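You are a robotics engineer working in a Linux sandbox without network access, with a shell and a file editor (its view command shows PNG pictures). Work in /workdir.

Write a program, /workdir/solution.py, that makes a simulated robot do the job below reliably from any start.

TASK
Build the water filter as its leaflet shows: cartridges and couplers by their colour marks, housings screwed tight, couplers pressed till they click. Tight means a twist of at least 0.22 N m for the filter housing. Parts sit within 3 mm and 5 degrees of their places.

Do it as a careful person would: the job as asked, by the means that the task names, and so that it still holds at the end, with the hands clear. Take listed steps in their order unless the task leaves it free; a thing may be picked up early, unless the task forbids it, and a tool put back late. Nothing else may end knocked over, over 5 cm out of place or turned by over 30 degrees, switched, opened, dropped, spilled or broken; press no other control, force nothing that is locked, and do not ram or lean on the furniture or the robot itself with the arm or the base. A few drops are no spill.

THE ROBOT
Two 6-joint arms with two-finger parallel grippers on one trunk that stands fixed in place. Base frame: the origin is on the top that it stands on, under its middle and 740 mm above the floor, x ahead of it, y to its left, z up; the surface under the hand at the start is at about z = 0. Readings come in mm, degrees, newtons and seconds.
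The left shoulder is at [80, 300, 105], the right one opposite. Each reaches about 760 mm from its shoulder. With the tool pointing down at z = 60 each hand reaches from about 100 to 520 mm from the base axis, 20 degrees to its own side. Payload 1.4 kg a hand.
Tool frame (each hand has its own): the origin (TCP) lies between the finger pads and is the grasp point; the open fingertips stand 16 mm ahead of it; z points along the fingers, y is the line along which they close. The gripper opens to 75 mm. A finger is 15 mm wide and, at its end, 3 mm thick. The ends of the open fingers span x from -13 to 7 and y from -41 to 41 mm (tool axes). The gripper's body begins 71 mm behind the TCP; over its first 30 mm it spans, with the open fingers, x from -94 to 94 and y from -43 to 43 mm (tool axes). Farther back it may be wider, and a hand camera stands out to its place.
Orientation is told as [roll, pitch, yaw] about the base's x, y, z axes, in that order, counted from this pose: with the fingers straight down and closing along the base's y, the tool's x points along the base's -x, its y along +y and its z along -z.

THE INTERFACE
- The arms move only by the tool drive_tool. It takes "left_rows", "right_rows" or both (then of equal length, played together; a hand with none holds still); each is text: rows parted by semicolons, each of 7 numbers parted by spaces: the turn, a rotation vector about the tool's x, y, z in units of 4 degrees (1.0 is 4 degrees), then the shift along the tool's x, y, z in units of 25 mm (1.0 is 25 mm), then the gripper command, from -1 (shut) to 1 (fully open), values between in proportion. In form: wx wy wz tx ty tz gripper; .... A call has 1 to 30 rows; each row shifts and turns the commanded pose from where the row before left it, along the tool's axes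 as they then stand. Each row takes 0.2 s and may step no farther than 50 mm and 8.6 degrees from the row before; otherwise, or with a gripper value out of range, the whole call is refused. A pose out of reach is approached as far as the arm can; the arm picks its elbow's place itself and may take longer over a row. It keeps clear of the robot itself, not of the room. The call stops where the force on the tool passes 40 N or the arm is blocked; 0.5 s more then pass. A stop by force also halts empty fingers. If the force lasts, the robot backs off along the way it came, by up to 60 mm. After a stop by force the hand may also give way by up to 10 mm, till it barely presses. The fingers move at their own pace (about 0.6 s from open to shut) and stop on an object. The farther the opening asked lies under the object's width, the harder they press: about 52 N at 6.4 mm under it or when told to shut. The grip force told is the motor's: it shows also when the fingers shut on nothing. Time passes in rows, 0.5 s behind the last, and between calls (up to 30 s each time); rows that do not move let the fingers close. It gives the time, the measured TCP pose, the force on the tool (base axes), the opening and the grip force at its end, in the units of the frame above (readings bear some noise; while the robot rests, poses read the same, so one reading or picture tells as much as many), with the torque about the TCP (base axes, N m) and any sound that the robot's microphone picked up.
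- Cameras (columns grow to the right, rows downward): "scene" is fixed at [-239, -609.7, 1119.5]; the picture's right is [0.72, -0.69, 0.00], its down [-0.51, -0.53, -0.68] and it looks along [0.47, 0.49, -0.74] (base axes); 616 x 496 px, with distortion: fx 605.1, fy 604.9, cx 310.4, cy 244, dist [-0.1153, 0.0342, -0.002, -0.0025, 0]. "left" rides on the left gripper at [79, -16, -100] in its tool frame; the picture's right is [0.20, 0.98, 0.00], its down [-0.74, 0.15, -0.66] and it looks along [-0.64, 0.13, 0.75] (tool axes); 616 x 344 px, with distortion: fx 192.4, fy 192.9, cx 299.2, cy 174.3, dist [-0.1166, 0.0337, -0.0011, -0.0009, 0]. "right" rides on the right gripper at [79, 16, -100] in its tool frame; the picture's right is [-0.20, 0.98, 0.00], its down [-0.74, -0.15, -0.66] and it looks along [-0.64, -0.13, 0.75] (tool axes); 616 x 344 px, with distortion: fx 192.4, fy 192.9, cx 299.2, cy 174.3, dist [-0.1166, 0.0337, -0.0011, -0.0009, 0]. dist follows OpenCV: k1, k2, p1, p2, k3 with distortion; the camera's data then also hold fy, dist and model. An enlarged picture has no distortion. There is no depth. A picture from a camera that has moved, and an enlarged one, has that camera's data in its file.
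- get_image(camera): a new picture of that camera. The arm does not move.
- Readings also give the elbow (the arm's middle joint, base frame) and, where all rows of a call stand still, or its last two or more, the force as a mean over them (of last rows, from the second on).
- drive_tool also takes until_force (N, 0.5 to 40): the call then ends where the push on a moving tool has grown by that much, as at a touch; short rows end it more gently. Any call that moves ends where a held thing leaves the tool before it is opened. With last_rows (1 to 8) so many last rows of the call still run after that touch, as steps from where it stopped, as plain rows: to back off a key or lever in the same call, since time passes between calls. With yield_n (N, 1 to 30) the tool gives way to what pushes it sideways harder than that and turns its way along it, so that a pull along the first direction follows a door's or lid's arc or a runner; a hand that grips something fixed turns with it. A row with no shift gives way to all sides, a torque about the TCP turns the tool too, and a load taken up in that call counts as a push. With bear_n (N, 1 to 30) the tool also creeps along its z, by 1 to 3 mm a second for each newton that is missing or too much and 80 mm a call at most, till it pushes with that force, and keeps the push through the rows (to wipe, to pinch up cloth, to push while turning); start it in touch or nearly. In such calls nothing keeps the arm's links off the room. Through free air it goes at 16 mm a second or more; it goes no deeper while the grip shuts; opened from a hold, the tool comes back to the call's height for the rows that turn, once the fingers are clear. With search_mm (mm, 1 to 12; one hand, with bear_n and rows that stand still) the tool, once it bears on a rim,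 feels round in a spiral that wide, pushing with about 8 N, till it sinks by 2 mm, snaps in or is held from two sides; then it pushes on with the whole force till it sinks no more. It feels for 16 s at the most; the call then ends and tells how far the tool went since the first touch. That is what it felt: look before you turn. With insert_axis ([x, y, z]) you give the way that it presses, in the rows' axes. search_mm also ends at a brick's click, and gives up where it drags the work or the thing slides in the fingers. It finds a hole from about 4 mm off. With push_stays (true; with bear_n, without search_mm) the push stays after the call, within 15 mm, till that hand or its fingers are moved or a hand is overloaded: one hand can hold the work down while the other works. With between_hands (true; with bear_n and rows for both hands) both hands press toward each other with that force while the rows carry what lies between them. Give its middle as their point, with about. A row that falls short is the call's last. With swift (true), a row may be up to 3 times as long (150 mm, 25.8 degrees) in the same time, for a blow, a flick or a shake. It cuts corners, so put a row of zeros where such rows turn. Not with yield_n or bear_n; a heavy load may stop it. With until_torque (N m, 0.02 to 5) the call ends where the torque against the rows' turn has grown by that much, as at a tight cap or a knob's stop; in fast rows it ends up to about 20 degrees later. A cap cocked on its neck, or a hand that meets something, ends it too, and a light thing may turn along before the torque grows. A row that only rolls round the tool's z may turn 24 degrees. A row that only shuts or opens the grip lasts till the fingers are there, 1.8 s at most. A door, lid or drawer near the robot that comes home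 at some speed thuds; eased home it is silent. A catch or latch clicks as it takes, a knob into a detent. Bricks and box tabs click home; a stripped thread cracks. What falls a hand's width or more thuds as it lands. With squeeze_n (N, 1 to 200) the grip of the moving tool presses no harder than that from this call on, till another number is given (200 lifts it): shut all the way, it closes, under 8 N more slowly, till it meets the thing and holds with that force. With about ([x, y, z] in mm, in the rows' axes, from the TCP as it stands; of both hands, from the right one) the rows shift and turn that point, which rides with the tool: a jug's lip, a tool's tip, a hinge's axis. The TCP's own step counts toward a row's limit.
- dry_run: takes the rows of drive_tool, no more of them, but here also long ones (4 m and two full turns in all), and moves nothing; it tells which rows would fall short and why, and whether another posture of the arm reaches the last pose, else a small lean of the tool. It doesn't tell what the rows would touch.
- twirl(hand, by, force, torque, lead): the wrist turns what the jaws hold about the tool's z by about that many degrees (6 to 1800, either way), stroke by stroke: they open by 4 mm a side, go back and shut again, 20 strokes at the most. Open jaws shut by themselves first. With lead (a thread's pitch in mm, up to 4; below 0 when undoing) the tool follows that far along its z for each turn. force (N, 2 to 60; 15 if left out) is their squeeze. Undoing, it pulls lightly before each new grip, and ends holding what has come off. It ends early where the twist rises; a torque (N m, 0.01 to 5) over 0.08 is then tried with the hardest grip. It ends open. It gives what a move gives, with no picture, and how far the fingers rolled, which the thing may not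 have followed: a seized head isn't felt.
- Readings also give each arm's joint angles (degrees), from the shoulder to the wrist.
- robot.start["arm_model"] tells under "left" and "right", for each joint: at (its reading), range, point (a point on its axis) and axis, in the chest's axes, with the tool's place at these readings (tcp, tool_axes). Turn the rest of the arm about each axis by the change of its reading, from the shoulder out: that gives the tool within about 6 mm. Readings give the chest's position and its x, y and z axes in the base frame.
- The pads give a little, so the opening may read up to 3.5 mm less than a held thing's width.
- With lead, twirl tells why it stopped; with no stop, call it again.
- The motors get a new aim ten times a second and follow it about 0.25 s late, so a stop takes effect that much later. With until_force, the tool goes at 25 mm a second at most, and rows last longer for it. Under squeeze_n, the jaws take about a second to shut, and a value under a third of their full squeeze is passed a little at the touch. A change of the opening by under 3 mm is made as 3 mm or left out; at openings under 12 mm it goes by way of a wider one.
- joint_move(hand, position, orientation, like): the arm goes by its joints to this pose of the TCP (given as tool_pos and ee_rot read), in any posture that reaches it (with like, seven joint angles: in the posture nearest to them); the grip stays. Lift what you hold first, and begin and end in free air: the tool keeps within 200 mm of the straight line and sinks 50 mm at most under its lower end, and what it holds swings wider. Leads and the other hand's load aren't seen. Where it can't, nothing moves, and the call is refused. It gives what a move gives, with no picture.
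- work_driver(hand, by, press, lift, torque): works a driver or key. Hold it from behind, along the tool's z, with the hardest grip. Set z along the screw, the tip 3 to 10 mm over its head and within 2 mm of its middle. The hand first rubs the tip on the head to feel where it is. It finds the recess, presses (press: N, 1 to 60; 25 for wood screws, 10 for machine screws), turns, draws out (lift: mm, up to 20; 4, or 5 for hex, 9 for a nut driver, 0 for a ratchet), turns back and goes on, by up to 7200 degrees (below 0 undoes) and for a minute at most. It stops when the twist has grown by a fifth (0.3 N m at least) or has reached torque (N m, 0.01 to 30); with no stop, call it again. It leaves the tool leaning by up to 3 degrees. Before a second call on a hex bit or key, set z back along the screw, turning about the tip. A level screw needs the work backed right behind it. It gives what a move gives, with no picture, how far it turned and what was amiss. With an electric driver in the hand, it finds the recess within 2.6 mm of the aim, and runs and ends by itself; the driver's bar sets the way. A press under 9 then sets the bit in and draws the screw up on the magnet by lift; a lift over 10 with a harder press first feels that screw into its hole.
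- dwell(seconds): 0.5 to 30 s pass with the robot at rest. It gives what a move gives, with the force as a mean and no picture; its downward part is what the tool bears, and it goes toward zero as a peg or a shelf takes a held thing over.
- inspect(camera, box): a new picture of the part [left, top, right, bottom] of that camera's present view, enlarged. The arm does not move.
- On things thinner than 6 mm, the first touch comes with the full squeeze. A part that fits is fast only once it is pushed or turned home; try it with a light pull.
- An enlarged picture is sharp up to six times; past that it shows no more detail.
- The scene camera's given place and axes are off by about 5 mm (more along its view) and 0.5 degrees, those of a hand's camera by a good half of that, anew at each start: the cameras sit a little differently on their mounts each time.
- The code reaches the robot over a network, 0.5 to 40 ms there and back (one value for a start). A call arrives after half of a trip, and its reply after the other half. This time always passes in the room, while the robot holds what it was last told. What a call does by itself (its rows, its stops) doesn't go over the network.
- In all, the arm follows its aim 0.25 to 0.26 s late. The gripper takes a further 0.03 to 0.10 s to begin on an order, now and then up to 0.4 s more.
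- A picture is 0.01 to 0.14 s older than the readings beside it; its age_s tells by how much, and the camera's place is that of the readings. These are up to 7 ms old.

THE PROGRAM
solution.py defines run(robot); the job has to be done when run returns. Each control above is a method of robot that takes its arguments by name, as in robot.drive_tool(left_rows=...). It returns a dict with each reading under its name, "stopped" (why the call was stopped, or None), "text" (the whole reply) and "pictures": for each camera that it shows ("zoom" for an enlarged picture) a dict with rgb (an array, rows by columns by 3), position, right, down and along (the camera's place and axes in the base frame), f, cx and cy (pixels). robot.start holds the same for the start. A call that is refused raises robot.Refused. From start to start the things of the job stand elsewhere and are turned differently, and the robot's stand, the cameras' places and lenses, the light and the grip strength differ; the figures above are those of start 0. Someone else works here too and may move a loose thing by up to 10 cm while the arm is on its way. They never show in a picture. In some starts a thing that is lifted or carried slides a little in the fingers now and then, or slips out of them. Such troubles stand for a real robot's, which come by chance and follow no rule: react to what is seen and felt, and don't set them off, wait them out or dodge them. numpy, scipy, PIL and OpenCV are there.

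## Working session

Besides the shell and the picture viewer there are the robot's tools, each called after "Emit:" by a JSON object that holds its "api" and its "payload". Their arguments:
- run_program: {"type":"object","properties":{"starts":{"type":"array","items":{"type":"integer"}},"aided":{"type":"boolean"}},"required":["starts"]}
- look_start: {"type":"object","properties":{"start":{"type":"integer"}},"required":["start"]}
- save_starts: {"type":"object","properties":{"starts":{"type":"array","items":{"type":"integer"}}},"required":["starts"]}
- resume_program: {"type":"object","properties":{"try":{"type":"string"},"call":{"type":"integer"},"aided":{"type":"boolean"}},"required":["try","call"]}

Start 0 reads:
clock: 0.0
left_tool_pos: [398.4, 293.8, 110.9]
left_ee_rot: [-0.8, 0.4, 0.6]
left_force: [0.1, 1.0, -0.3]
left_ft_torque: [-0.03, -0.01, 0.03]
left_opening: 75.0
left_grasp_force: 0.0
left_joint angles: [0.5, 25.1, 0.0, 77.2, 78.1, 89.2, 1.1]
left_elbow: [192.0, 298.9, 343.9]
right_tool_pos: [398.5, -293.5, 120.5]
right_ee_rot: [0.8, 1.1, -0.5]
right_force: [0.7, 0.1, -0.5]
right_ft_torque: [0.02, -0.02, 0.03]
right_opening: 75.0
right_grasp_force: 0.2
right_joint angles: [0.6, 25.9, 0.0, 73.8, 81.3, 89.2, 1.0]
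right_elbow: [194.9, -298.9, 342.0]
chest position: [0.1, 0.1, 105.0]
chest axes: [[1.0, 0.0, 0.0], [0.0, 1.0, 0.0], [0.0, 0.0, 1.0]]
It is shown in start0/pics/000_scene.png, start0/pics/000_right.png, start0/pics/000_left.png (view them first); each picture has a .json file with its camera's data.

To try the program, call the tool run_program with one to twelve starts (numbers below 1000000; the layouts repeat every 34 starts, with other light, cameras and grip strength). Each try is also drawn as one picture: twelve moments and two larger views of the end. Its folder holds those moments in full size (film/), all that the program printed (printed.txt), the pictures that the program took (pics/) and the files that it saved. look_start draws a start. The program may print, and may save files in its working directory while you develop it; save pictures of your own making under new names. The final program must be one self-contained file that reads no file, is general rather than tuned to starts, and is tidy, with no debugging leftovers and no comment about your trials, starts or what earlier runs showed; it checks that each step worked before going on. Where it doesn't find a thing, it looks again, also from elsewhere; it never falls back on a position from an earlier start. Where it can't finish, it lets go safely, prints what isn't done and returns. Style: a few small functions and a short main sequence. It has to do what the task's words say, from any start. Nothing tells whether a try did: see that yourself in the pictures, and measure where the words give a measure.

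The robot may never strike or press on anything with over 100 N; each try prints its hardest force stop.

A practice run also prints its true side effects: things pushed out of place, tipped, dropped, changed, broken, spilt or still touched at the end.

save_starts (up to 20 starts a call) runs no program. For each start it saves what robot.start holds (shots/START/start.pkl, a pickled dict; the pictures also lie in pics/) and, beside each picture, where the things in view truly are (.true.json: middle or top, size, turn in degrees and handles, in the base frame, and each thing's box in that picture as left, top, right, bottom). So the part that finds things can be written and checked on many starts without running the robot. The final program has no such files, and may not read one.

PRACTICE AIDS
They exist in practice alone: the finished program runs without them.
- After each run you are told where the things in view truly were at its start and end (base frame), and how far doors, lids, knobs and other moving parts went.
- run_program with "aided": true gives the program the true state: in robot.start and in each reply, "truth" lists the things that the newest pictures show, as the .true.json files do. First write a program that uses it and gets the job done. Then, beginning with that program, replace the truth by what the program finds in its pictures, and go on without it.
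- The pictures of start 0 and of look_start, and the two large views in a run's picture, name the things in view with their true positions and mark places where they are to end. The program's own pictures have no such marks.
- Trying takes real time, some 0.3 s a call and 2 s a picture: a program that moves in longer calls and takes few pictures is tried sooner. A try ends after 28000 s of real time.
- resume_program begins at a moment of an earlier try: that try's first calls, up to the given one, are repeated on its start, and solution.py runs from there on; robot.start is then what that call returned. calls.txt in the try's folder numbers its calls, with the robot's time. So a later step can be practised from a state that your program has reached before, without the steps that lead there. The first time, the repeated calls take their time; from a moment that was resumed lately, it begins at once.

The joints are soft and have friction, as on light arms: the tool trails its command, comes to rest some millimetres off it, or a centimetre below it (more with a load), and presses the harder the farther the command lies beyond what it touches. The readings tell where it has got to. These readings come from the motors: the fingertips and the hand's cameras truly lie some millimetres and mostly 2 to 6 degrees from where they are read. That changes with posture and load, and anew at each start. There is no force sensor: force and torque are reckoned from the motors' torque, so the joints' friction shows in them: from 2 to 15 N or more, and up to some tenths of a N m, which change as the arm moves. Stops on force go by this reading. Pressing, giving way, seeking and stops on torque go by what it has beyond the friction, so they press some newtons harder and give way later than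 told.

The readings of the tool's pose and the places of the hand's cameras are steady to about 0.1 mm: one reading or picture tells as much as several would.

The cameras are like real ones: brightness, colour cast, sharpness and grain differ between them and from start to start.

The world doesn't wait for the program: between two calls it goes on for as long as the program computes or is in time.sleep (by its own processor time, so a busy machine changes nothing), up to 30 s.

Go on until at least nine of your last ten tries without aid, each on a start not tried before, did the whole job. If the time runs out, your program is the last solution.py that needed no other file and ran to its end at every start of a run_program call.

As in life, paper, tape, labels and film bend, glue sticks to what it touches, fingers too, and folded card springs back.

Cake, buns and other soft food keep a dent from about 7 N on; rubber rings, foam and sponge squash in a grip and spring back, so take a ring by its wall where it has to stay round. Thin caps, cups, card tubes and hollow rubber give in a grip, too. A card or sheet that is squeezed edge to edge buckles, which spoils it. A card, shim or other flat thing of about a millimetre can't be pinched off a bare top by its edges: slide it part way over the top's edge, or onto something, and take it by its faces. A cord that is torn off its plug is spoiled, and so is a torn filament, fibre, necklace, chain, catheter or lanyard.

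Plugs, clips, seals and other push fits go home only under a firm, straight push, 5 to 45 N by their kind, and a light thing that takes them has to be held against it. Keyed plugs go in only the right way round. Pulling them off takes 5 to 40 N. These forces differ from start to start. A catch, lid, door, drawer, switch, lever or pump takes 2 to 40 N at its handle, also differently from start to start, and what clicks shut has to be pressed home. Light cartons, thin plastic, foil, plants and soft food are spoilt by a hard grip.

```bash
cd /workdir; ls -laR . | head -50; cat start0/pics/*.json; nproc; free -g; python3 -c "import cv2, scipy, numpy; print(cv2.__version__, scipy.__version__, numpy.__version__)"
```

```text
.:
total 16
drwxr-xr-x  4 agent agent 4096 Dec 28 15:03 .
drwxr-xr-x 22 root  root  4096 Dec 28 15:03 ..
drwxr-xr-x  2 agent agent 4096 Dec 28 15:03 pics
drwxr-xr-x  3 agent agent 4096 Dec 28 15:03 start0

./pics:
total 8
drwxr-xr-x 2 agent agent 4096 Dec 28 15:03 .
drwxr-xr-x 4 agent agent 4096 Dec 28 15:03 ..

./start0:
total 12
drwxr-xr-x 3 agent agent 4096 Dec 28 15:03 .
drwxr-xr-x 4 agent agent 4096 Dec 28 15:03 ..
drwxr-xr-x 2 agent agent 4096 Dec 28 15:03 pics

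./start0/pics:
total 1068
drwxr-xr-x 2 agent agent   4096 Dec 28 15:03 .
drwxr-xr-x 3 agent agent   4096 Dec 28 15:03 ..
-rw-r--r-- 1 agent agent    276 Jan  1  1970 000_left.json
-rw-r--r-- 1 agent agent 311583 Jan  1  1970 000_left.png
-rw-r--r-- 1 agent agent    277 Jan  1  1970 000_right.json
-rw-r--r-- 1 agent agent 316350 Jan  1  1970 000_right.png
-rw-r--r-- 1 agent agent    276 Jan  1  1970 000_scene.json
-rw-r--r-- 1 agent agent 438116 Jan  1  1970 000_scene.png
{"position": [320.2, 277.9, 211.6], "right": [-0.2116, 0.9773, -0.0116], "down": [0.7415, 0.1683, 0.6496], "along": [0.6367, 0.1289, -0.7602], "f": 192.4, "cx": 299.2, "cy": 174.3, "fy": 192.9, "dist": [-0.1166, 0.0337, -0.0011, -0.0009, 0], "model": "radial", "age_s": 0.032}{"position": [321.6, -277.3, 223.2], "right": [0.2119, 0.9772, 0.0111], "down": [0.7489, -0.1697, 0.6407], "along": [0.6279, -0.1274, -0.7678], "f": 192.4, "cx": 299.2, "cy": 174.3, "fy": 192.9, "dist": [-0.1166, 0.0337, -0.0011, -0.0009, 0], "model": "radial", "age_s": 0.039}{"position": [-239.0, -609.7, 1119.5], "right": [0.7205, -0.6934, 0.0], "down": [-0.5106, -0.5305, -0.6767], "along": [0.4692, 0.4876, -0.7363], "f": 605.1, "cx": 310.4, "cy": 244.0, "fy": 604.9, "dist": [-0.1153, 0.0342, -0.002, -0.0025, 0], "model": "radial", "age_s": 0.02}2
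               total        used        free      shared  buff/cache   available
Mem:               3           0           3           0           0           3
Swap:              0           0           0
4.12.0 1.16.1 2.3.5
```

View /workdir/start0/pics/000_scene.png

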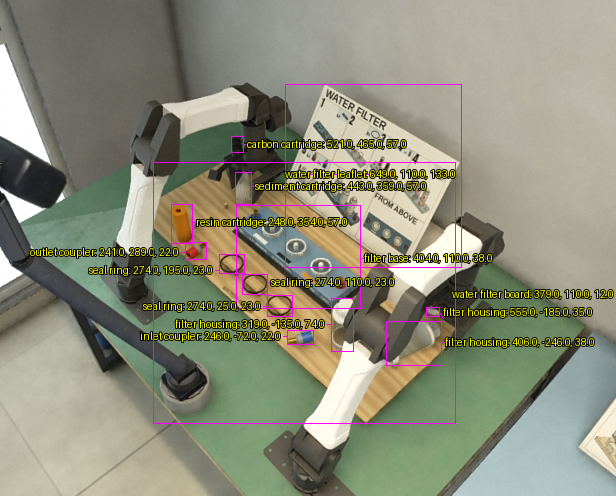

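View /workdir/start0/pics/000_right.png

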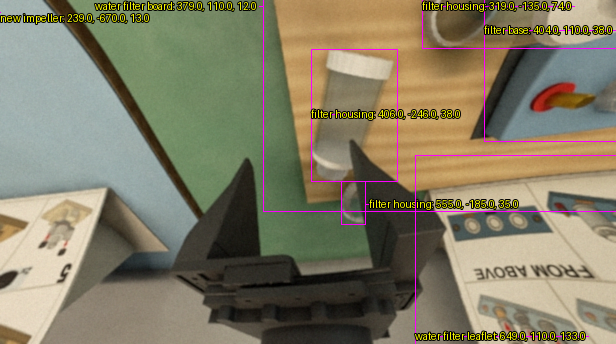

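View /workdir/start0/pics/000_left.png

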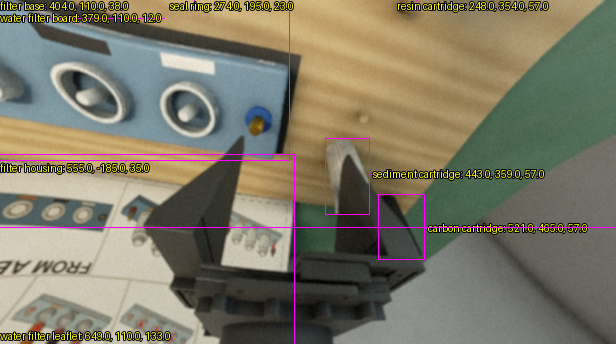

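Emit:
{"api": "save_starts", "payload": {"starts": [0,1,2,3,4,5,6,7,8,9,10,11,12,13,14,15,16,17,18,19]}}

```text
shots/0: start.pkl, pics/000_scene.true.json, pics/000_right.true.json, pics/000_left.true.json
shots/1: start.pkl, pics/000_scene.true.json, pics/000_right.true.json, pics/000_left.true.json
shots/2: start.pkl, pics/000_scene.true.json, pics/000_right.true.json, pics/000_left.true.json
shots/3: start.pkl, pics/000_scene.true.json, pics/000_right.true.json, pics/000_left.true.json
shots/4: start.pkl, pics/000_scene.true.json, pics/000_right.true.json, pics/000_left.true.json
shots/5: start.pkl, pics/000_scene.true.json, pics/000_right.true.json, pics/000_left.true.json
shots/6: start.pkl, pics/000_scene.true.json, pics/000_right.true.json, pics/000_left.true.json
shots/7: start.pkl, pics/000_scene.true.json, pics/000_right.true.json, pics/000_left.true.json
shots/8: start.pkl, pics/000_scene.true.json, pics/000_right.true.json, pics/000_left.true.json
shots/9: start.pkl, pics/000_scene.true.json, pics/000_right.true.json, pics/000_left.true.json
start 10: the simulator could not run this start; take another
shots/11: start.pkl, pics/000_scene.true.json, pics/000_right.true.json, pics/000_left.true.json
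shots/12: start.pkl, pics/000_scene.true.json, pics/000_right.true.json, pics/000_left.true.json
shots/13: start.pkl, pics/000_scene.true.json, pics/000_right.true.json, pics/000_left.true.json
shots/14: start.pkl, pics/000_scene.true.json, pics/000_right.true.json, pics/000_left.true.json
shots/15: start.pkl, pics/000_scene.true.json, pics/000_right.true.json, pics/000_left.true.json
shots/16: start.pkl, pics/000_scene.true.json, pics/000_right.true.json, pics/000_left.true.json
shots/17: start.pkl, pics/000_scene.true.json, pics/000_right.true.json, pics/000_left.true.json
shots/18: start.pkl, pics/000_scene.true.json, pics/000_right.true.json, pics/000_left.true.json
shots/19: start.pkl, pics/000_scene.true.json, pics/000_right.true.json, pics/000_left.true.json
```

```bash
cd /workdir; ls -R shots | head -30; cat shots/0/pics/*.true.json; python3 -c "
import pickle
d=pickle.load(open('shots/0/start.pkl','rb'))
for k,v in d.items():
    if k!='pictures': print(k,':',v)
print({k:{a:(b.shape if hasattr(b,'shape') else b) for a,b in v.items()} for k,v in d['pictures'].items()})
"
```

```text
shots:
0
1
11
12
13
14
15
16
17
18
19
2
3
4
5
6
7
8
9

shots/0:
pics
start.pkl

shots/0/pics:
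000_left.json
000_left.png
000_left.true.json
000_right.json
{"time_s": 0.0, "things": [{"name": "filter base", "centre": [404.0, 110.0, 38.0], "size": [336.0, 96.0, 54.0], "yaw": -90.0, "tilt": 0, "foot_top_z": [11.0, 65.0], "box": [-392, -164, 289, 160]}, {"name": "seal ring", "centre": [274.0, 195.0, 23.0], "size": [57.0, 57.0, 3.0], "yaw": -90.0, "tilt": 0, "foot_top_z": [21.0, 24.0], "box": [170, -48, 218, -35]}, {"name": "sediment cartridge", "centre": [443.0, 359.0, 57.0], "size": [38.0, 38.0, 95.0], "yaw": -32.0, "tilt": 0, "foot_top_z": [9.0, 104.0], "box": [325, 138, 369, 214]}, {"name": "seal ring", "centre": [274.0, 110.0, 23.0], "size": [57.0, 57.0, 3.0], "yaw": -90.0, "tilt": 0, "foot_top_z": [21.0, 24.0]}, {"name": "carbon cartridge", "centre": [521.0, 465.0, 57.0], "size": [38.0, 38.0, 95.0], "yaw": 94.0, "tilt": 0, "foot_top_z": [9.0, 104.0], "box": [378, 194, 424, 259]}, {"name": "seal ring", "centre": [274.0, 25.0, 23.0], "size": [57.0, 57.0, 3.0], "yaw": -90.0, "tilt": 0, "foot_top_z": [21.0, 24.0]}, {"name": "resin cartridge", "centre": [248.0, 354.0, 57.0], "size": [38.0, 38.0, 95.0], "yaw": 28.0, "tilt": 0, "foot_top_z": [9.0, 104.0], "box": [397, -48, 435, -35]}, {"name": "filter housing", "centre": [555.0, -185.0, 35.0], "size": [57.0, 57.0, 129.0], "yaw": 71.0, "tilt": 100, "foot_top_z": [-7.0, 76.0], "box": [-257, 125, -14, 208]}, {"name": "filter housing", "centre": [406.0, -246.0, 38.0], "size": [57.0, 57.0, 129.0], "yaw": 65.0, "tilt": 90, "foot_top_z": [9.0, 66.0]}, {"name": "filter housing", "centre": [319.0, -135.0, 74.0], "size": [57.0, 57.0, 129.0], "yaw": -90.0, "tilt": 0, "foot_top_z": [9.0, 138.0]}, {"name": "inlet coupler", "centre": [246.0, -72.0, 22.0], "size": [25.0, 25.0, 53.0], "yaw": 65.0, "tilt": 90, "foot_top_z": [9.0, 34.0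]}, {"name": "outlet coupler", "centre": [241.0, 289.0, 22.0], "size": [25.0, 25.0, 53.0], "yaw": 88.0, "tilt": 90, "foot_top_z": [9.0, 34.0]}, {"name": "water filter board", "centre": [379.0, 110.0, 12.0], "size": [820.0, 336.0, 24.0], "yaw": -90.0, "tilt": 0, "foot_top_z": [0.0, 24.0], "box": [-447, -247, 795, 227]}, {"name": "water filter leaflet", "centre": [649.0, 110.0, 133.0], "size": [420.0, 193.0, 265.0], "yaw": -90.0, "tilt": 0, "foot_top_z": [0.0, 265.0], "box": [-445, 154, 294, 592]}, {"name": "new impeller", "centre": [239.0, -670.0, 13.0], "size": [40.0, 40.0, 25.0], "yaw": -90.0, "tilt": 0, "foot_top_z": [0.0, 25.0]}]}{"time_s": 0.0, "things": [{"name": "filter base", "centre": [404.0, 110.0, 38.0], "size": [336.0, 96.0, 54.0], "yaw": -90.0, "tilt": 0, "foot_top_z": [11.0, 65.0], "box": [484, -81, 935, 141]}, {"name": "seal ring", "centre": [274.0, 195.0, 23.0], "size": [57.0, 57.0, 3.0], "yaw": -90.0, "tilt": 0, "foot_top_z": [21.0, 24.0]}, {"name": "sediment cartridge", "centre": [443.0, 359.0, 57.0], "size": [38.0, 38.0, 95.0], "yaw": -32.0, "tilt": 0, "foot_top_z": [9.0, 104.0]}, {"name": "seal ring", "centre": [274.0, 110.0, 23.0], "size": [57.0, 57.0, 3.0], "yaw": -90.0, "tilt": 0, "foot_top_z": [21.0, 24.0]}, {"name": "carbon cartridge", "centre": [521.0, 465.0, 57.0], "size": [38.0, 38.0, 95.0], "yaw": 94.0, "tilt": 0, "foot_top_z": [9.0, 104.0]}, {"name": "seal ring", "centre": [274.0, 25.0, 23.0], "size": [57.0, 57.0, 3.0], "yaw": -90.0, "tilt": 0, "foot_top_z": [21.0, 24.0]}, {"name": "resin cartridge", "centre": [248.0, 354.0, 57.0], "size": [38.0, 38.0, 95.0], "yaw": 28.0, "tilt": 0, "foot_top_z": [9.0, 104.0]}, {"name": "filter housing", "centre": [555.0, -185.0, 35.0], "size": [57.0, 57.0, 129.0], "yaw": 71.0, "tilt": 100, "foot_top_z": [-7.0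, 76.0], "box": [341, 181, 365, 224]}, {"name": "filter housing", "centre": [406.0, -246.0, 38.0], "size": [57.0, 57.0, 129.0], "yaw": 65.0, "tilt": 90, "foot_top_z": [9.0, 66.0], "box": [311, 49, 397, 181]}, {"name": "filter housing", "centre": [319.0, -135.0, 74.0], "size": [57.0, 57.0, 129.0], "yaw": -90.0, "tilt": 0, "foot_top_z": [9.0, 138.0], "box": [422, -245, 1040, 48]}, {"name": "inlet coupler", "centre": [246.0, -72.0, 22.0], "size": [25.0, 25.0, 53.0], "yaw": 65.0, "tilt": 90, "foot_top_z": [9.0, 34.0]}, {"name": "outlet coupler", "centre": [241.0, 289.0, 22.0], "size": [25.0, 25.0, 53.0], "yaw": 88.0, "tilt": 90, "foot_top_z": [9.0, 34.0]}, {"name": "water filter board", "centre": [379.0, 110.0, 12.0], "size": [820.0, 336.0, 24.0], "yaw": -90.0, "tilt": 0, "foot_top_z": [0.0, 24.0], "box": [263, -245, 1040, 211]}, {"name": "water filter leaflet", "centre": [649.0, 110.0, 133.0], "size": [420.0, 193.0, 265.0], "yaw": -90.0, "tilt": 0, "foot_top_z": [0.0, 265.0], "box": [415, 155, 1037, 590]}, {"name": "new impeller", "centre": [239.0, -670.0, 13.0], "size": [40.0, 40.0, 25.0], "yaw": -90.0, "tilt": 0, "foot_top_z": [0.0, 25.0], "box": [-349, -96, -283, -41]}]}{"time_s": 0.0, "things": [{"name": "filter base", "centre": [404.0, 110.0, 38.0], "size": [336.0, 96.0, 54.0], "yaw": -90.0, "tilt": 0, "foot_top_z": [11.0, 65.0], "box": [236, 205, 360, 308]}, {"name": "seal ring", "centre": [274.0, 195.0, 23.0], "size": [57.0, 57.0, 3.0], "yaw": -90.0, "tilt": 0, "foot_top_z": [21.0, 24.0], "box": [219, 254, 244, 273]}, {"name": "sediment cartridge", "centre": [443.0, 359.0, 57.0], "size": [38.0, 38.0, 95.0], "yaw": -32.0, "tilt": 0, "foot_top_z": [9.0, 104.0], "box": [235, 172, 251, 204]}, {"name": "seal ring", "centre": [274.0, 110.0, 23.0], "size": [57.0, 57.0, 3.0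], "yaw": -90.0, "tilt": 0, "foot_top_z": [21.0, 24.0], "box": [242, 274, 267, 294]}, {"name": "carbon cartridge", "centre": [521.0, 465.0, 57.0], "size": [38.0, 38.0, 95.0], "yaw": 94.0, "tilt": 0, "foot_top_z": [9.0, 104.0], "box": [231, 136, 243, 152]}, {"name": "seal ring", "centre": [274.0, 25.0, 23.0], "size": [57.0, 57.0, 3.0], "yaw": -90.0, "tilt": 0, "foot_top_z": [21.0, 24.0], "box": [267, 295, 292, 316]}, {"name": "resin cartridge", "centre": [248.0, 354.0, 57.0], "size": [38.0, 38.0, 95.0], "yaw": 28.0, "tilt": 0, "foot_top_z": [9.0, 104.0], "box": [171, 204, 192, 243]}, {"name": "filter housing", "centre": [555.0, -185.0, 35.0], "size": [57.0, 57.0, 129.0], "yaw": 71.0, "tilt": 100, "foot_top_z": [-7.0, 76.0], "box": [426, 307, 439, 316]}, {"name": "filter housing", "centre": [406.0, -246.0, 38.0], "size": [57.0, 57.0, 129.0], "yaw": 65.0, "tilt": 90, "foot_top_z": [9.0, 66.0], "box": [386, 321, 441, 365]}, {"name": "filter housing", "centre": [319.0, -135.0, 74.0], "size": [57.0, 57.0, 129.0], "yaw": -90.0, "tilt": 0, "foot_top_z": [9.0, 138.0], "box": [331, 298, 353, 351]}, {"name": "inlet coupler", "centre": [246.0, -72.0, 22.0], "size": [25.0, 25.0, 53.0], "yaw": 65.0, "tilt": 90, "foot_top_z": [9.0, 34.0], "box": [287, 330, 313, 344]}, {"name": "outlet coupler", "centre": [241.0, 289.0, 22.0], "size": [25.0, 25.0, 53.0], "yaw": 88.0, "tilt": 90, "foot_top_z": [9.0, 34.0], "box": [185, 242, 206, 259]}, {"name": "water filter board", "centre": [379.0, 110.0, 12.0], "size": [820.0, 336.0, 24.0], "yaw": -90.0, "tilt": 0, "foot_top_z": [0.0, 24.0], "box": [153, 162, 455, 423]}, {"name": "water filter leaflet", "centre": [649.0, 110.0, 133.0], "size": [420.0, 193.0, 265.0], "yaw": -90.0, "tilt": 0, "foot_top_z": [0.0, 265.0], "box": [285, 84, 461, 267]}, {"name":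 "new impeller", "centre": [239.0, -670.0, 13.0], "size": [40.0, 40.0, 25.0], "yaw": -90.0, "tilt": 0, "foot_top_z": [0.0, 25.0]}]}stopped : None
text : clock: 0.0
left_tool_pos: [398.4, 293.8, 110.9]
left_ee_rot: [-0.8, 0.4, 0.6]
left_force: [0.1, 1.0, -0.3]
left_ft_torque: [-0.03, -0.01, 0.03]
left_opening: 75.0
left_grasp_force: 0.0
left_joint angles: [0.5, 25.1, 0.0, 77.2, 78.1, 89.2, 1.1]
left_elbow: [192.0, 298.9, 343.9]
right_tool_pos: [398.5, -293.5, 120.5]
right_ee_rot: [0.8, 1.1, -0.5]
right_force: [0.7, 0.1, -0.5]
right_ft_torque: [0.02, -0.02, 0.03]
right_opening: 75.0
right_grasp_force: 0.2
right_joint angles: [0.6, 25.9, 0.0, 73.8, 81.3, 89.2, 1.0]
right_elbow: [194.9, -298.9, 342.0]
chest position: [0.1, 0.1, 105.0]
chest axes: [[1.0, 0.0, 0.0], [0.0, 1.0, 0.0], [0.0, 0.0, 1.0]]
clock : 0.0
left_tool_pos : [398.4, 293.8, 110.9]
left_ee_rot : [-0.8, 0.4, 0.6]
left_force : [0.1, 1.0, -0.3]
left_ft_torque : [-0.03, -0.01, 0.03]
left_opening : 75.0
left_grasp_force : 0.0
left_joint angles : [0.5, 25.1, 0.0, 77.2, 78.1, 89.2, 1.1]
left_elbow : [192.0, 298.9, 343.9]
right_tool_pos : [398.5, -293.5, 120.5]
right_ee_rot : [0.8, 1.1, -0.5]
right_force : [0.7, 0.1, -0.5]
right_ft_torque : [0.02, -0.02, 0.03]
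right_opening : 75.0
right_grasp_force : 0.2
right_joint angles : [0.6, 25.9, 0.0, 73.8, 81.3, 89.2, 1.0]
right_elbow : [194.9, -298.9, 342.0]
chest position : [0.1, 0.1, 105.0]
chest axes : [[1.0, 0.0, 0.0], [0.0, 1.0, 0.0], [0.0, 0.0, 1.0]]
arm_model : {'left': {'at': [0.52, 25.07, 0.0, 77.18, 78.15, 89.2, 1.07], 'range': [[-148.0, 173.0], [-88.0, 118.0], [0.0, 0.0], [2.0, 175.0], [-88.0, 88.0], [2.0, 178.0], [-118.0, 118.0]], 'point': [[60.0, 300.0, -40.9], [80.0, 299.8, 0.0], [80.0, 299.8, 0.0], [191.9, 298.8, 239.2], [444.0, 296.5, 245.8], [483.0, 296.2, 171.5], [443.2, 296.0, 136.5]], 'axis': [[0.0, 0.0, -1.0], [0.009, 1.0, 0.0], [0.0, 0.0, 0.0], [0.009, 1.0, 0.0], [0.009, 1.0, 0.0], [0.9999, -0.009, -0.007], [0.0071, 0.014, 0.9999]], 'slides': [False, False, False, False, False, False, False], 'tcp': [398.3, 293.8, 5.8], 'tool_axes': [[-0.9999, -0.0097, 0.0073], [-0.0098, 0.9999, -0.0139], [-0.0071, -0.014, -0.9999]]}, 'right': {'at': [0.56, 25.93, 0.0, 73.84, 81.31, 89.15, 1.03], 'range': [[-148.0, 173.0], [-88.0, 118.0], [0.0, 0.0], [2.0, 175.0], [-88.0, 88.0], [2.0, 178.0], [-118.0, 118.0]], 'point': [[60.0, -300.0, -40.9], [80.0, -299.8, 0.0], [80.0, -299.8, 0.0], [195.4, -298.6, 237.5], [447.0, -296.2, 255.0], [485.1, -295.8, 180.3], [445.0, -295.7, 145.7]], 'axis': [[0.0, 0.0, 1.0], [-0.0098, 1.0, 0.0], [0.0, 0.0, 0.0], [-0.0098, 1.0, 0.0], [-0.0098, 1.0, 0.0], [-0.9998, -0.0098, 0.0189], [-0.0191, 0.0146, -0.9997]], 'slides': [False, False, False, False, False, False, False], 'tcp': [398.5, -293.4, 15.6], 'tool_axes': [[-0.9998, 0.0081, 0.0192], [0.0084, 0.9999, 0.0144], [-0.0191, 0.0146, -0.9997]]}}
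{'scene': {'position': (3,), 'right': (3,), 'down': (3,), 'along': (3,), 'f': 605.1, 'cx': 310.4, 'cy': 244.0, 'fy': 604.9, 'dist': (5,), 'model': 'radial', 'age_s': 0.02, 'rgb': (496, 616, 3)}, 'right': {'position': (3,), 'right': (3,), 'down': (3,), 'along': (3,), 'f': 192.4, 'cx': 299.2, 'cy': 174.3, 'fy': 192.9, 'dist': (5,), 'model': 'radial', 'age_s': 0.039, 'rgb': (344, 616, 3)}, 'left': {'position': (3,), 'right': (3,), 'down': (3,), 'along': (3,), 'f': 192.4, 'cx': 299.2, 'cy': 174.3, 'fy': 192.9, 'dist': (5,), 'model': 'radial', 'age_s': 0.032, 'rgb': (344, 616, 3)}}
```

Emit:
{"api": "save_starts", "payload": {"starts": [20,21,22,23,24,25,26,27,28,29,30,31,32,33,44]}}

```text
shots/20: start.pkl, pics/000_scene.true.json, pics/000_right.true.json, pics/000_left.true.json
shots/21: start.pkl, pics/000_scene.true.json, pics/000_right.true.json, pics/000_left.true.json
shots/22: start.pkl, pics/000_scene.true.json, pics/000_right.true.json, pics/000_left.true.json
shots/23: start.pkl, pics/000_scene.true.json, pics/000_right.true.json, pics/000_left.true.json
shots/24: start.pkl, pics/000_scene.true.json, pics/000_right.true.json, pics/000_left.true.json
shots/25: start.pkl, pics/000_scene.true.json, pics/000_right.true.json, pics/000_left.true.json
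shots/26: start.pkl, pics/000_scene.true.json, pics/000_right.true.json, pics/000_left.true.json
shots/27: start.pkl, pics/000_scene.true.json, pics/000_right.true.json, pics/000_left.true.json
shots/28: start.pkl, pics/000_scene.true.json, pics/000_right.true.json, pics/000_left.true.json
shots/29: start.pkl, pics/000_scene.true.json, pics/000_right.true.json, pics/000_left.true.json
shots/30: start.pkl, pics/000_scene.true.json, pics/000_right.true.json, pics/000_left.true.json
shots/31: start.pkl, pics/000_scene.true.json, pics/000_right.true.json, pics/000_left.true.json
shots/32: start.pkl, pics/000_scene.true.json, pics/000_right.true.json, pics/000_left.true.json
shots/33: start.pkl, pics/000_scene.true.json, pics/000_right.true.json, pics/000_left.true.json
start 44: the simulator could not run this start; take another
```

```bash
cd /workdir; mkdir -p tools; cat > tools/list.py <<'E'
import json,glob,sys,os,pickle
for s in sorted(map(int,os.listdir('shots'))):
    t=json.load(open(f'shots/{s}/pics/000_scene.true.json'))['things']
    d=pickle.load(open(f'shots/{s}/start.pkl','rb'))
    print('==',s, d['pictures']['scene']['position'], d['left_tool_pos'], d['right_tool_pos'])
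    for x in t:
        if x['name']=='seal ring' : continue
        print('   ',x['name'][:18].ljust(18),[int(c) for c in x['centre']],int(x['yaw']),x['tilt'], [int(c) for c in x['size']] if s<3 or 'base' in x['name'] else '')
E
python3 tools/list.py | head -170
```

```text
== 0 [-239.  -609.7 1119.5] [398.4, 293.8, 110.9] [398.5, -293.5, 120.5]
    filter base        [404, 110, 38] -90 0 [336, 96, 54]
    sediment cartridge [443, 359, 57] -32 0 [38, 38, 95]
    carbon cartridge   [521, 465, 57] 94 0 [38, 38, 95]
    resin cartridge    [248, 354, 57] 28 0 [38, 38, 95]
    filter housing     [555, -185, 35] 71 100 [57, 57, 129]
    filter housing     [406, -246, 38] 65 90 [57, 57, 129]
    filter housing     [319, -135, 74] -90 0 [57, 57, 129]
    inlet coupler      [246, -72, 22] 65 90 [25, 25, 53]
    outlet coupler     [241, 289, 22] 88 90 [25, 25, 53]
    water filter board [379, 110, 12] -90 0 [820, 336, 24]
    water filter leafl [649, 110, 133] -90 0 [420, 193, 265]
    new impeller       [239, -670, 13] -90 0 [40, 40, 25]
== 1 [-158.  -485.5  850.6] [397.6, 292.6, 113.4] [397.3, -293.5, 121.6]
    filter base        [419, 5, 38] 89 0 [336, 96, 54]
    sediment cartridge [346, 308, 57] -20 0 [38, 38, 95]
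    carbon cartridge   [435, 363, 57] -168 0 [38, 38, 95]
    resin cartridge    [309, 218, 57] -54 0 [38, 38, 95]
    filter housing     [481, -270, 74] -90 0 [57, 57, 129]
    filter housing     [449, -357, 38] -174 90 [57, 57, 129]
    filter housing     [295, -312, 38] 107 90 [57, 57, 129]
    outlet coupler     [242, 175, 22] -35 90 [25, 25, 53]
    water filter board [370, -25, 12] -90 0 [820, 336, 24]
    water filter leafl [649, -40, 133] -90 0 [420, 193, 265]
== 2 [-100.7 -342.9  920.9] [397.2, 293.3, 113.0] [397.7, -294.7, 121.2]
    filter base        [404, 110, 38] -90 0 [336, 96, 54]
    sediment cartridge [347, 357, 57] -16 0 [38, 38, 95]
    carbon cartridge   [423, 432, 57] 21 0 [38, 38, 95]
    resin cartridge    [223, 386, 57] 98 0 [38, 38, 95]
    filter housing     [486, -152, 38] 36 90 [57, 57, 129]
    filter housing     [406, -260, 38] 64 90 [57, 57, 129]
    filter housing     [317, -156, 38] 100 90 [57, 57, 129]
    inlet coupler      [223, -46, 21] -64 90 [25, 25, 53]
    outlet coupler     [191, 259, 14] -131 110 [25, 25, 53]
    water filter board [379, 110, 12] -90 0 [820, 336, 24]
    water filter leafl [652, 123, 133] -90 0 [420, 193, 265]
    new impeller       [239, -670, 13] -90 0 [40, 40, 25]
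== 3 [  46.9   33.6 1095.5] [396.2, 294.0, 113.1] [399.0, -292.7, 121.8]
    filter base        [404, 10, 38] -90 0 [336, 96, 54]
    sediment cartridge [359, 323, 57] -74 0 
    carbon cartridge   [469, 375, 57] 55 0 
    resin cartridge    [177, 208, 48] -174 0 
    filter housing     [462, -257, 38] 85 90 
    filter housing     [372, -357, 38] 68 90 
    filter housing     [292, -197, 38] -14 90 
    inlet coupler      [194, -185, 14] -113 86 
    outlet coupler     [192, 143, 14] 170 87 
    water filter board [379, 10, 12] -90 0 
    water filter leafl [651, -26, 133] -90 0 
== 4 [-290.5  428.8  719.9] [398.6, 293.3, 113.0] [397.9, -294.3, 121.6]
    filter base        [423, -47, 37] -75 2 [336, 96, 54]
    sediment cartridge [348, 181, 57] -154 0 
    carbon cartridge   [452, 285, 57] -167 0 
    resin cartridge    [215, 186, 57] 175 0 
    filter housing     [489, -335, 74] -90 0 
    filter housing     [407, -415, 38] 119 90 
    filter housing     [318, -355, 38] 122 90 
    inlet coupler      [176, -221, 12] -134 90 
    outlet coupler     [199, 23, 14] -140 85 
    water filter board [379, -90, 12] -90 0 
    water filter leafl [649, -90, 133] -90 0 
== 5 [ -34.1 -665.7 1217.9] [398.9, 294.0, 112.3] [398.7, -292.9, 121.2]
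    filter base        [394, 0, 38] -89 0 [336, 96, 54]
    sediment cartridge [409, 289, 57] 151 0 
    carbon cartridge   [488, 360, 57] -172 0 
    resin cartridge    [254, 229, 57] -3 0 
    filter housing     [507, -294, 37] 71 90 
    filter housing     [398, -354, 38] 112 90 
    filter housing     [298, -298, 38] -31 90 
    inlet coupler      [167, -200, 12] 153 90 
    outlet coupler     [220, 134, 21] -106 90 
    water filter board [369, 0, 12] -89 0 
    water filter leafl [651, -8, 133] -91 0 
== 6 [-153.2 -379.4  907.2] [398.0, 293.4, 113.5] [398.5, -293.4, 122.2]
    filter base        [354, 60, 38] -90 0 [336, 96, 54]
    sediment cartridge [343, 345, 57] -138 0 
    carbon cartridge   [427, 393, 57] -147 0 
    resin cartridge    [236, 288, 57] 75 0 
    filter housing     [398, -165, 38] 72 90 
    filter housing     [345, -325, 37] 8 89 
    filter housing     [237, -239, 38] -147 90 
    inlet coupler      [215, -150, 21] 45 90 
    outlet coupler     [141, 267, 14] 125 87 
    water filter board [329, 60, 12] -90 0 
    water filter leafl [599, 60, 133] -90 0 
== 7 [ -95.5 -801.  1140. ] [398.9, 293.7, 113.5] [398.5, -294.1, 121.9]
    filter base        [404, 10, 38] -90 0 [336, 96, 54]
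    sediment cartridge [451, 287, 57] -153 0 
    carbon cartridge   [607, 297, 18] 91 90 
    resin cartridge    [263, 232, 57] 150 0 
    filter housing     [531, -267, 37] -48 90 
    filter housing     [466, -369, 38] 141 90 
    filter housing     [339, -283, 38] -55 90 
    outlet coupler     [274, 180, 36] -90 0 
    water filter board [379, 10, 12] -90 0 
    water filter leafl [649, 10, 133] -90 0 
== 8 [-298.5 -490.8  638.5] [397.5, 292.7, 112.2] [398.3, -293.8, 121.0]
    filter base        [388, 118, 38] -89 0 [336, 96, 54]
    sediment cartridge [354, 353, 57] 88 0 
    carbon cartridge   [404, 507, 57] -92 0 
    resin cartridge    [200, 391, 57] 137 0 
    filter housing     [407, -134, 38] 88 90 
    filter housing     [372, -246, 38] -163 90 
    filter housing     [309, -129, 74] -89 0 
    inlet coupler      [228, -88, 22] 53 90 
    outlet coupler     [215, 291, 22] -170 90 
    water filter board [363, 117, 12] -89 0 
    water filter leafl [652, 124, 133] -90 0 
    new impeller       [239, -670, 13] -90 0 
== 9 [-373.8 -816.8 1462.1] [398.1, 293.9, 129.8] [399.1, -294.1, 122.3]
    filter base        [373, 52, 38] -94 0 [336, 96, 54]
    sediment cartridge [385, 338, 57] -113 0 
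    carbon cartridge   [514, 390, 57] -178 0 
    resin cartridge    [280, 270, 57] -19 0 
    filter housing     [459, -197, 38] -73 90 
    filter housing     [340, -336, 38] -166 90 
    filter housing     [326, -235, 38] -26 90 
    inlet coupler      [215, -119, 22] -130 90 
    outlet coupler     [181, 248, 12] 161 90 
    water filter board [379, 60, 12] -90 0 
    water filter leafl [649, 60, 133] -90 0 
== 11 [-245.4  595.5 1141.1] [398.4, 292.9, 113.6] [399.1, -295.8, 122.2]
    filter base        [460, 62, 37] -96 2 [336, 96, 54]
    sediment cartridge [417, 285, 57] -87 0 
    carbon cartridge   [531, 324, 57] 42 0 
    resin cartridge    [246, 282, 57] -155 0 
    filter housing     [488, -283, 38] -105 90 
    filter housing     [354, -314, 38] 133 90 
    filter housing     [312, -195, 74] -90 0 
    inlet coupler      [283, -128, 21] -169 90 
    water filter board [371, 50, 12] -90 0 
    water filter leafl [649, 10, 133] -90 0 
== 12 [ -32.8  747.6 1048.7] [396.9, 292.8, 112.9] [399.1, -293.6, 121.7]
    filter base        [396, -118, 38] 96 0 [336, 96, 54]
    sediment cartridge [429, 154, 57] -124 0 
    carbon cartridge   [521, 241, 57] -55 0 
    resin cartridge    [325, 203, 57] -179 0 
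    filter housing     [489, -335, 74] -90 0 
    filter housing     [393, -372, 38] 102 90 
    filter housing     [235, -357, 37] 172 90 
    inlet coupler      [188, -307, 12] -137 90 
    outlet coupler     [161, 106, 12] 24 90 
    water filter board [379, -90, 12] -90 0 
    water filter leafl [649, -90, 133] -90 0 
== 13 [-109.9  430.8  860.1] [398.3, 292.3, 115.6] [305.6, -294.4, 124.1]
    filter base        [377, 39, 38] -89 0 [336, 96, 54]
    sediment cartridge [357, 362, 57] 19 0 
    carbon cartridge   [479, 380, 57] 92 0 
    resin cartridge    [243, 322, 57] -57 0 
    filter housing     [406, -200, 38] 7 90 
    filter housing     [380, -276, 74] -89 0 
    filter housing     [294, -206, 74] -89 0 
    inlet coupler      [155, -61, 12] 104 90 
    water filter board [352, 39, 12] -89 0 
    water filter leafl [648, 60, 133] -90 0 
    new impeller       [239, -720, 13] -90 0 
== 14 [ 35.4 498.2 923.2] [397.5, 293.4, 115.2] [398.7, -293.1, 123.2]
    filter base        [420, 46, 37] 83 0 [336, 96, 54]
    sediment cartridge [416, 289, 57] 8 0 
    carbon cartridge   [488, 400, 57] 124 0 
    resin cartridge    [322, 303, 57] 147 0 
    filter housing     [469, -198, 37] 62 89 
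    filter housing     [380, -351, 38] -144 90 
    filter housing     [481, -281, 38] 62 90 
    inlet coupler      [181, -100, 12] -146 90 
    outlet coupler     [307, 161, 21] -56 90 
    water filter board [379, 10, 12] -90 0 
    water filter leafl [649, 10, 133] -90 0 
== 15 [ 129.4   54.9 1069.7] [398.4, 293.1, 113.5] [398.6, -293.2, 121.8]
    filter base        [404, -25, 38] -91 0 [336, 96, 54]Exception ignored on flushing sys.stdout:
BrokenPipeError: [Errno 32] Broken pipe
```

```bash
cd /workdir; cat > tools/list.py <<'E'
import json,glob,sys,os,pickle
def things(s):
    out={}
    for cam in ('scene','left','right'):
        for x in json.load(open(f'shots/{s}/pics/000_{cam}.true.json'))['things']:
            out[(x['name'],tuple(x['centre']))]=x
    return list(out.values())
if __name__=='__main__':
  ab={'filter base':'B','sediment cartridge':'sed','carbon cartridge':'car','resin cartridge':'res','filter housing':'H','inlet coupler':'in','outlet coupler':'out','water filter board':'brd','seal ring':'r'}
  for s in sorted(map(int,os.listdir('shots'))):
    if s<int(sys.argv[1]): continue
    print(s,' '.join(f"{ab[x['name']]}({int(x['centre'][0])},{int(x['centre'][1])},{int(x['centre'][2])}|{int(x['yaw']) if ab[x['name']] in 'B brd H in out' else ''},{x['tilt']})" for x in things(s) if x['name'] in ab and x['name']!='seal ring'))
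E
python3 tools/list.py 15
python3 - <<'E'
import pickle,os,numpy as np
from PIL import Image
ss=sorted(map(int,os.listdir('shots')))
for k in range(0,len(ss),9):
    ims=[pickle.load(open(f'shots/{s}/start.pkl','rb'))['pictures']['scene']['rgb'] for s in ss[k:k+9]]
    while len(ims)<9: ims.append(np.zeros_like(ims[0]))
    Image.fromarray(np.vstack([np.hstack(ims[i*3:i*3+3]) for i in range(3)])).save(f'pics/m{k//9}.jpg',quality=92)
E
```

```text
15 B(404,-25,38|-91,0) sed(363,242,57|,0) car(463,347,57|,0) res(220,214,57|,0) H(438,-237,38|3,90) H(337,-363,38|-164,90) H(299,-274,38|173,90) in(172,-225,12|-172,90) out(274,180,36|-90,0) brd(379,10,12|-90,0)
16 B(386,-93,38|-92,0) sed(350,150,57|,0) car(497,252,57|,0) res(234,158,57|,0) H(422,-373,38|34,90) H(383,-506,37|-21,105) H(279,-316,38|-1,90) in(208,-249,21|-100,90) out(199,38,21|40,90) brd(361,-92,12|-92,0)
17 B(404,10,38|-90,0) sed(389,265,57|,0) car(411,398,57|,0) res(103,121,48|,0) H(551,-254,36|112,87) H(407,-327,38|127,90) H(301,-280,38|161,90) in(253,-187,21|54,90) out(190,84,12|165,90) brd(379,10,12|-90,0)
18 B(384,111,38|-97,0) sed(339,335,57|,0) car(475,467,57|,0) res(242,330,57|,0) H(458,-149,74|-91,0) H(305,-226,38|154,90) H(288,-146,74|-91,0) in(219,-97,22|41,90) out(157,263,12|-146,90) brd(353,98,12|-91,0)
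19 B(404,60,38|-90,0) sed(417,350,57|,0) car(481,443,57|,0) res(265,355,57|,0) H(532,-220,38|-85,90) H(356,-292,38|129,90) H(319,-185,74|-90,0) in(258,-98,22|43,90) out(299,232,22|-1,90) brd(379,60,12|-90,0)
20 B(404,110,38|-90,0) sed(462,346,57|,0) car(487,461,57|,0) res(327,342,57|,0) H(503,-152,38|91,90) H(342,-283,37|-85,89) H(288,-146,38|-121,90) in(224,-69,22|-178,90) out(230,255,22|60,90) brd(379,110,12|-90,0)
21 B(481,121,37|-89,0) sed(389,315,57|,0) car(438,423,57|,0) res(313,214,57|,0) H(575,-217,29|5,90) H(490,-299,38|178,90) H(288,-236,38|154,90) in(257,-155,21|-71,90) out(184,162,13|-151,90) brd(379,60,12|-90,0)
22 B(408,15,38|-110,0) sed(384,312,57|,0) car(442,376,57|,0) res(231,305,57|,0) H(537,-261,37|-4,89) H(413,-343,38|-177,90) H(307,-286,38|102,90) in(249,-225,22|60,90) out(177,184,11|-161,95) brd(366,-7,12|-91,0)
23 B(420,-52,37|-97,0) sed(353,273,57|,0) car(380,393,57|,0) H(563,-253,33|-10,98) H(443,-318,38|84,90) H(288,-286,38|31,90) in(234,-140,21|90,90) out(205,116,19|117,75) brd(379,10,12|-90,0)
24 B(404,110,38|-90,0) sed(411,339,57|,0) car(531,403,57|,0) res(224,322,57|,0) H(434,-126,38|-91,91) H(362,-223,38|-149,90) H(319,-135,74|-90,0) in(302,-55,22|-156,90) out(257,262,22|109,90) brd(379,110,12|-90,0)
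25 B(404,160,38|-90,0) sed(420,416,57|,0) car(437,540,57|,0) res(267,437,57|,0) H(489,-85,74|-90,0) H(344,-176,38|-150,90) H(307,-53,38|23,90) in(182,82,12|175,90) out(174,327,12|-163,90) brd(379,160,12|-90,0)
26 B(390,164,38|-90,0) sed(401,394,57|,0) car(592,520,18|,90) res(322,459,57|,0) H(449,-84,38|69,90) H(362,-189,38|77,90) H(294,-115,38|-43,90) in(162,11,12|-120,90) out(213,383,20|87,93) brd(365,164,12|-90,0)
27 B(417,81,38|70,0) sed(344,362,57|,0) car(459,439,57|,0) res(271,330,57|,0) H(470,-140,74|-91,0) H(455,-252,38|-52,90) H(300,-137,74|-91,0) in(193,-83,22|161,90) out(217,267,22|-47,90) brd(365,107,12|-91,0)
28 B(385,172,38|-91,0) sed(451,399,57|,0) car(512,548,57|,0) res(236,439,57|,0) H(508,-115,38|96,90) H(400,-167,38|-138,90) H(302,-81,38|147,90) in(227,36,22|81,90) out(215,355,22|178,90) brd(360,172,12|-91,0)
29 B(348,59,38|-90,0) sed(333,314,57|,0) car(449,392,57|,0) res(270,330,57|,0) H(492,-226,37|37,89) H(318,-310,38|10,90) H(263,-186,74|-90,0) in(191,-97,22|-92,90) out(156,194,22|100,90) brd(323,59,12|-90,0)
30 B(404,10,38|-90,0) sed(389,265,57|,0) car(506,292,57|,0) res(214,211,57|,0) H(549,-268,36|-102,87) H(403,-374,38|-99,90) H(332,-261,38|10,90) out(198,139,14|-157,86) brd(379,10,12|-90,0)
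31 B(414,-2,38|104,0) sed(341,244,57|,0) car(376,369,57|,0) res(251,267,57|,0) H(471,-245,74|-91,0) H(396,-378,38|-79,90) H(264,-266,38|63,90) in(172,-198,13|115,108) out(172,136,11|148,95) brd(365,1,12|-91,0)
32 B(379,101,38|-87,0) sed(372,332,57|,0) car(471,386,57|,0) res(272,291,57|,0) H(459,-162,38|-90,90) H(449,-278,38|-36,90) H(306,-167,38|114,90) in(178,-139,11|168,96) out(210,257,22|-9,90) brd(354,100,12|-87,0)
33 B(438,223,37|90,0) sed(339,488,57|,0) car(557,506,18|,90) H(473,-102,38|155,90) H(315,-194,38|-145,90) H(269,-85,74|-90,0) in(203,4,22|-150,90) out(187,391,22|132,90) brd(329,160,12|-90,0)
```

View /workdir/pics/m0.jpg

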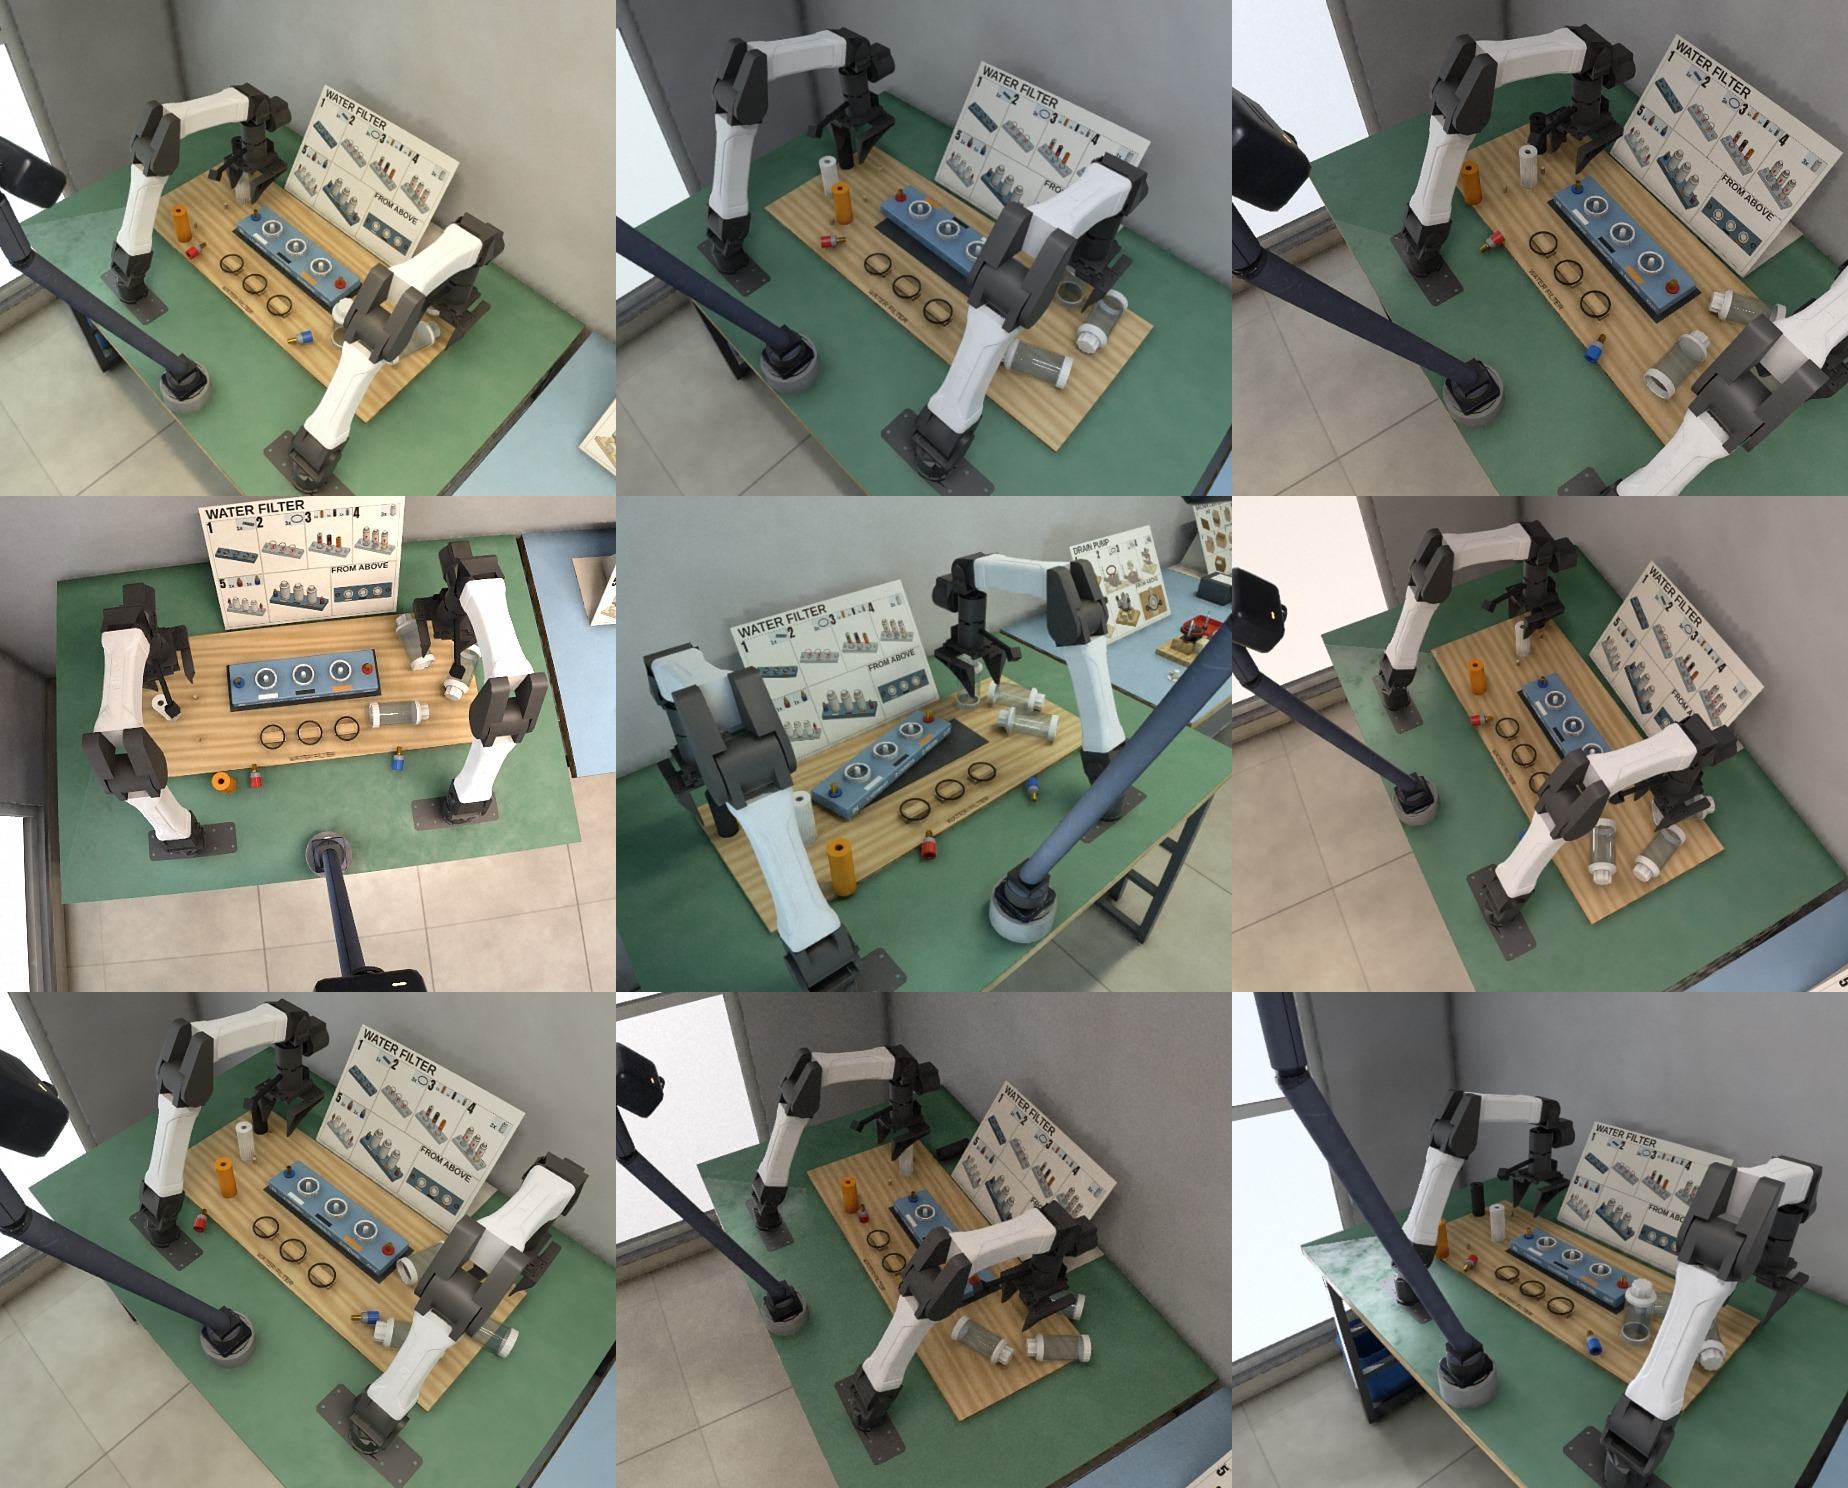

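```bash
cd /workdir; cat > solution.py <<'E'
def run(robot):
    for box in ([195,0,305,70],[300,0,410,70],[205,60,315,135],[300,55,410,130],[220,140,310,220],[300,140,390,220],[250,205,370,260],[200,255,275,305],[355,195,440,280]):
        r=robot.inspect(camera='scene',box=box)
        print(r['text'])
        print({k:(v.shape if k=='rgb' else v) for k,v in r['pictures']['zoom'].items()})
    print(robot.start.get('truth'))
    print([a for a in dir(robot)])
E
```

```text
(no output)
```

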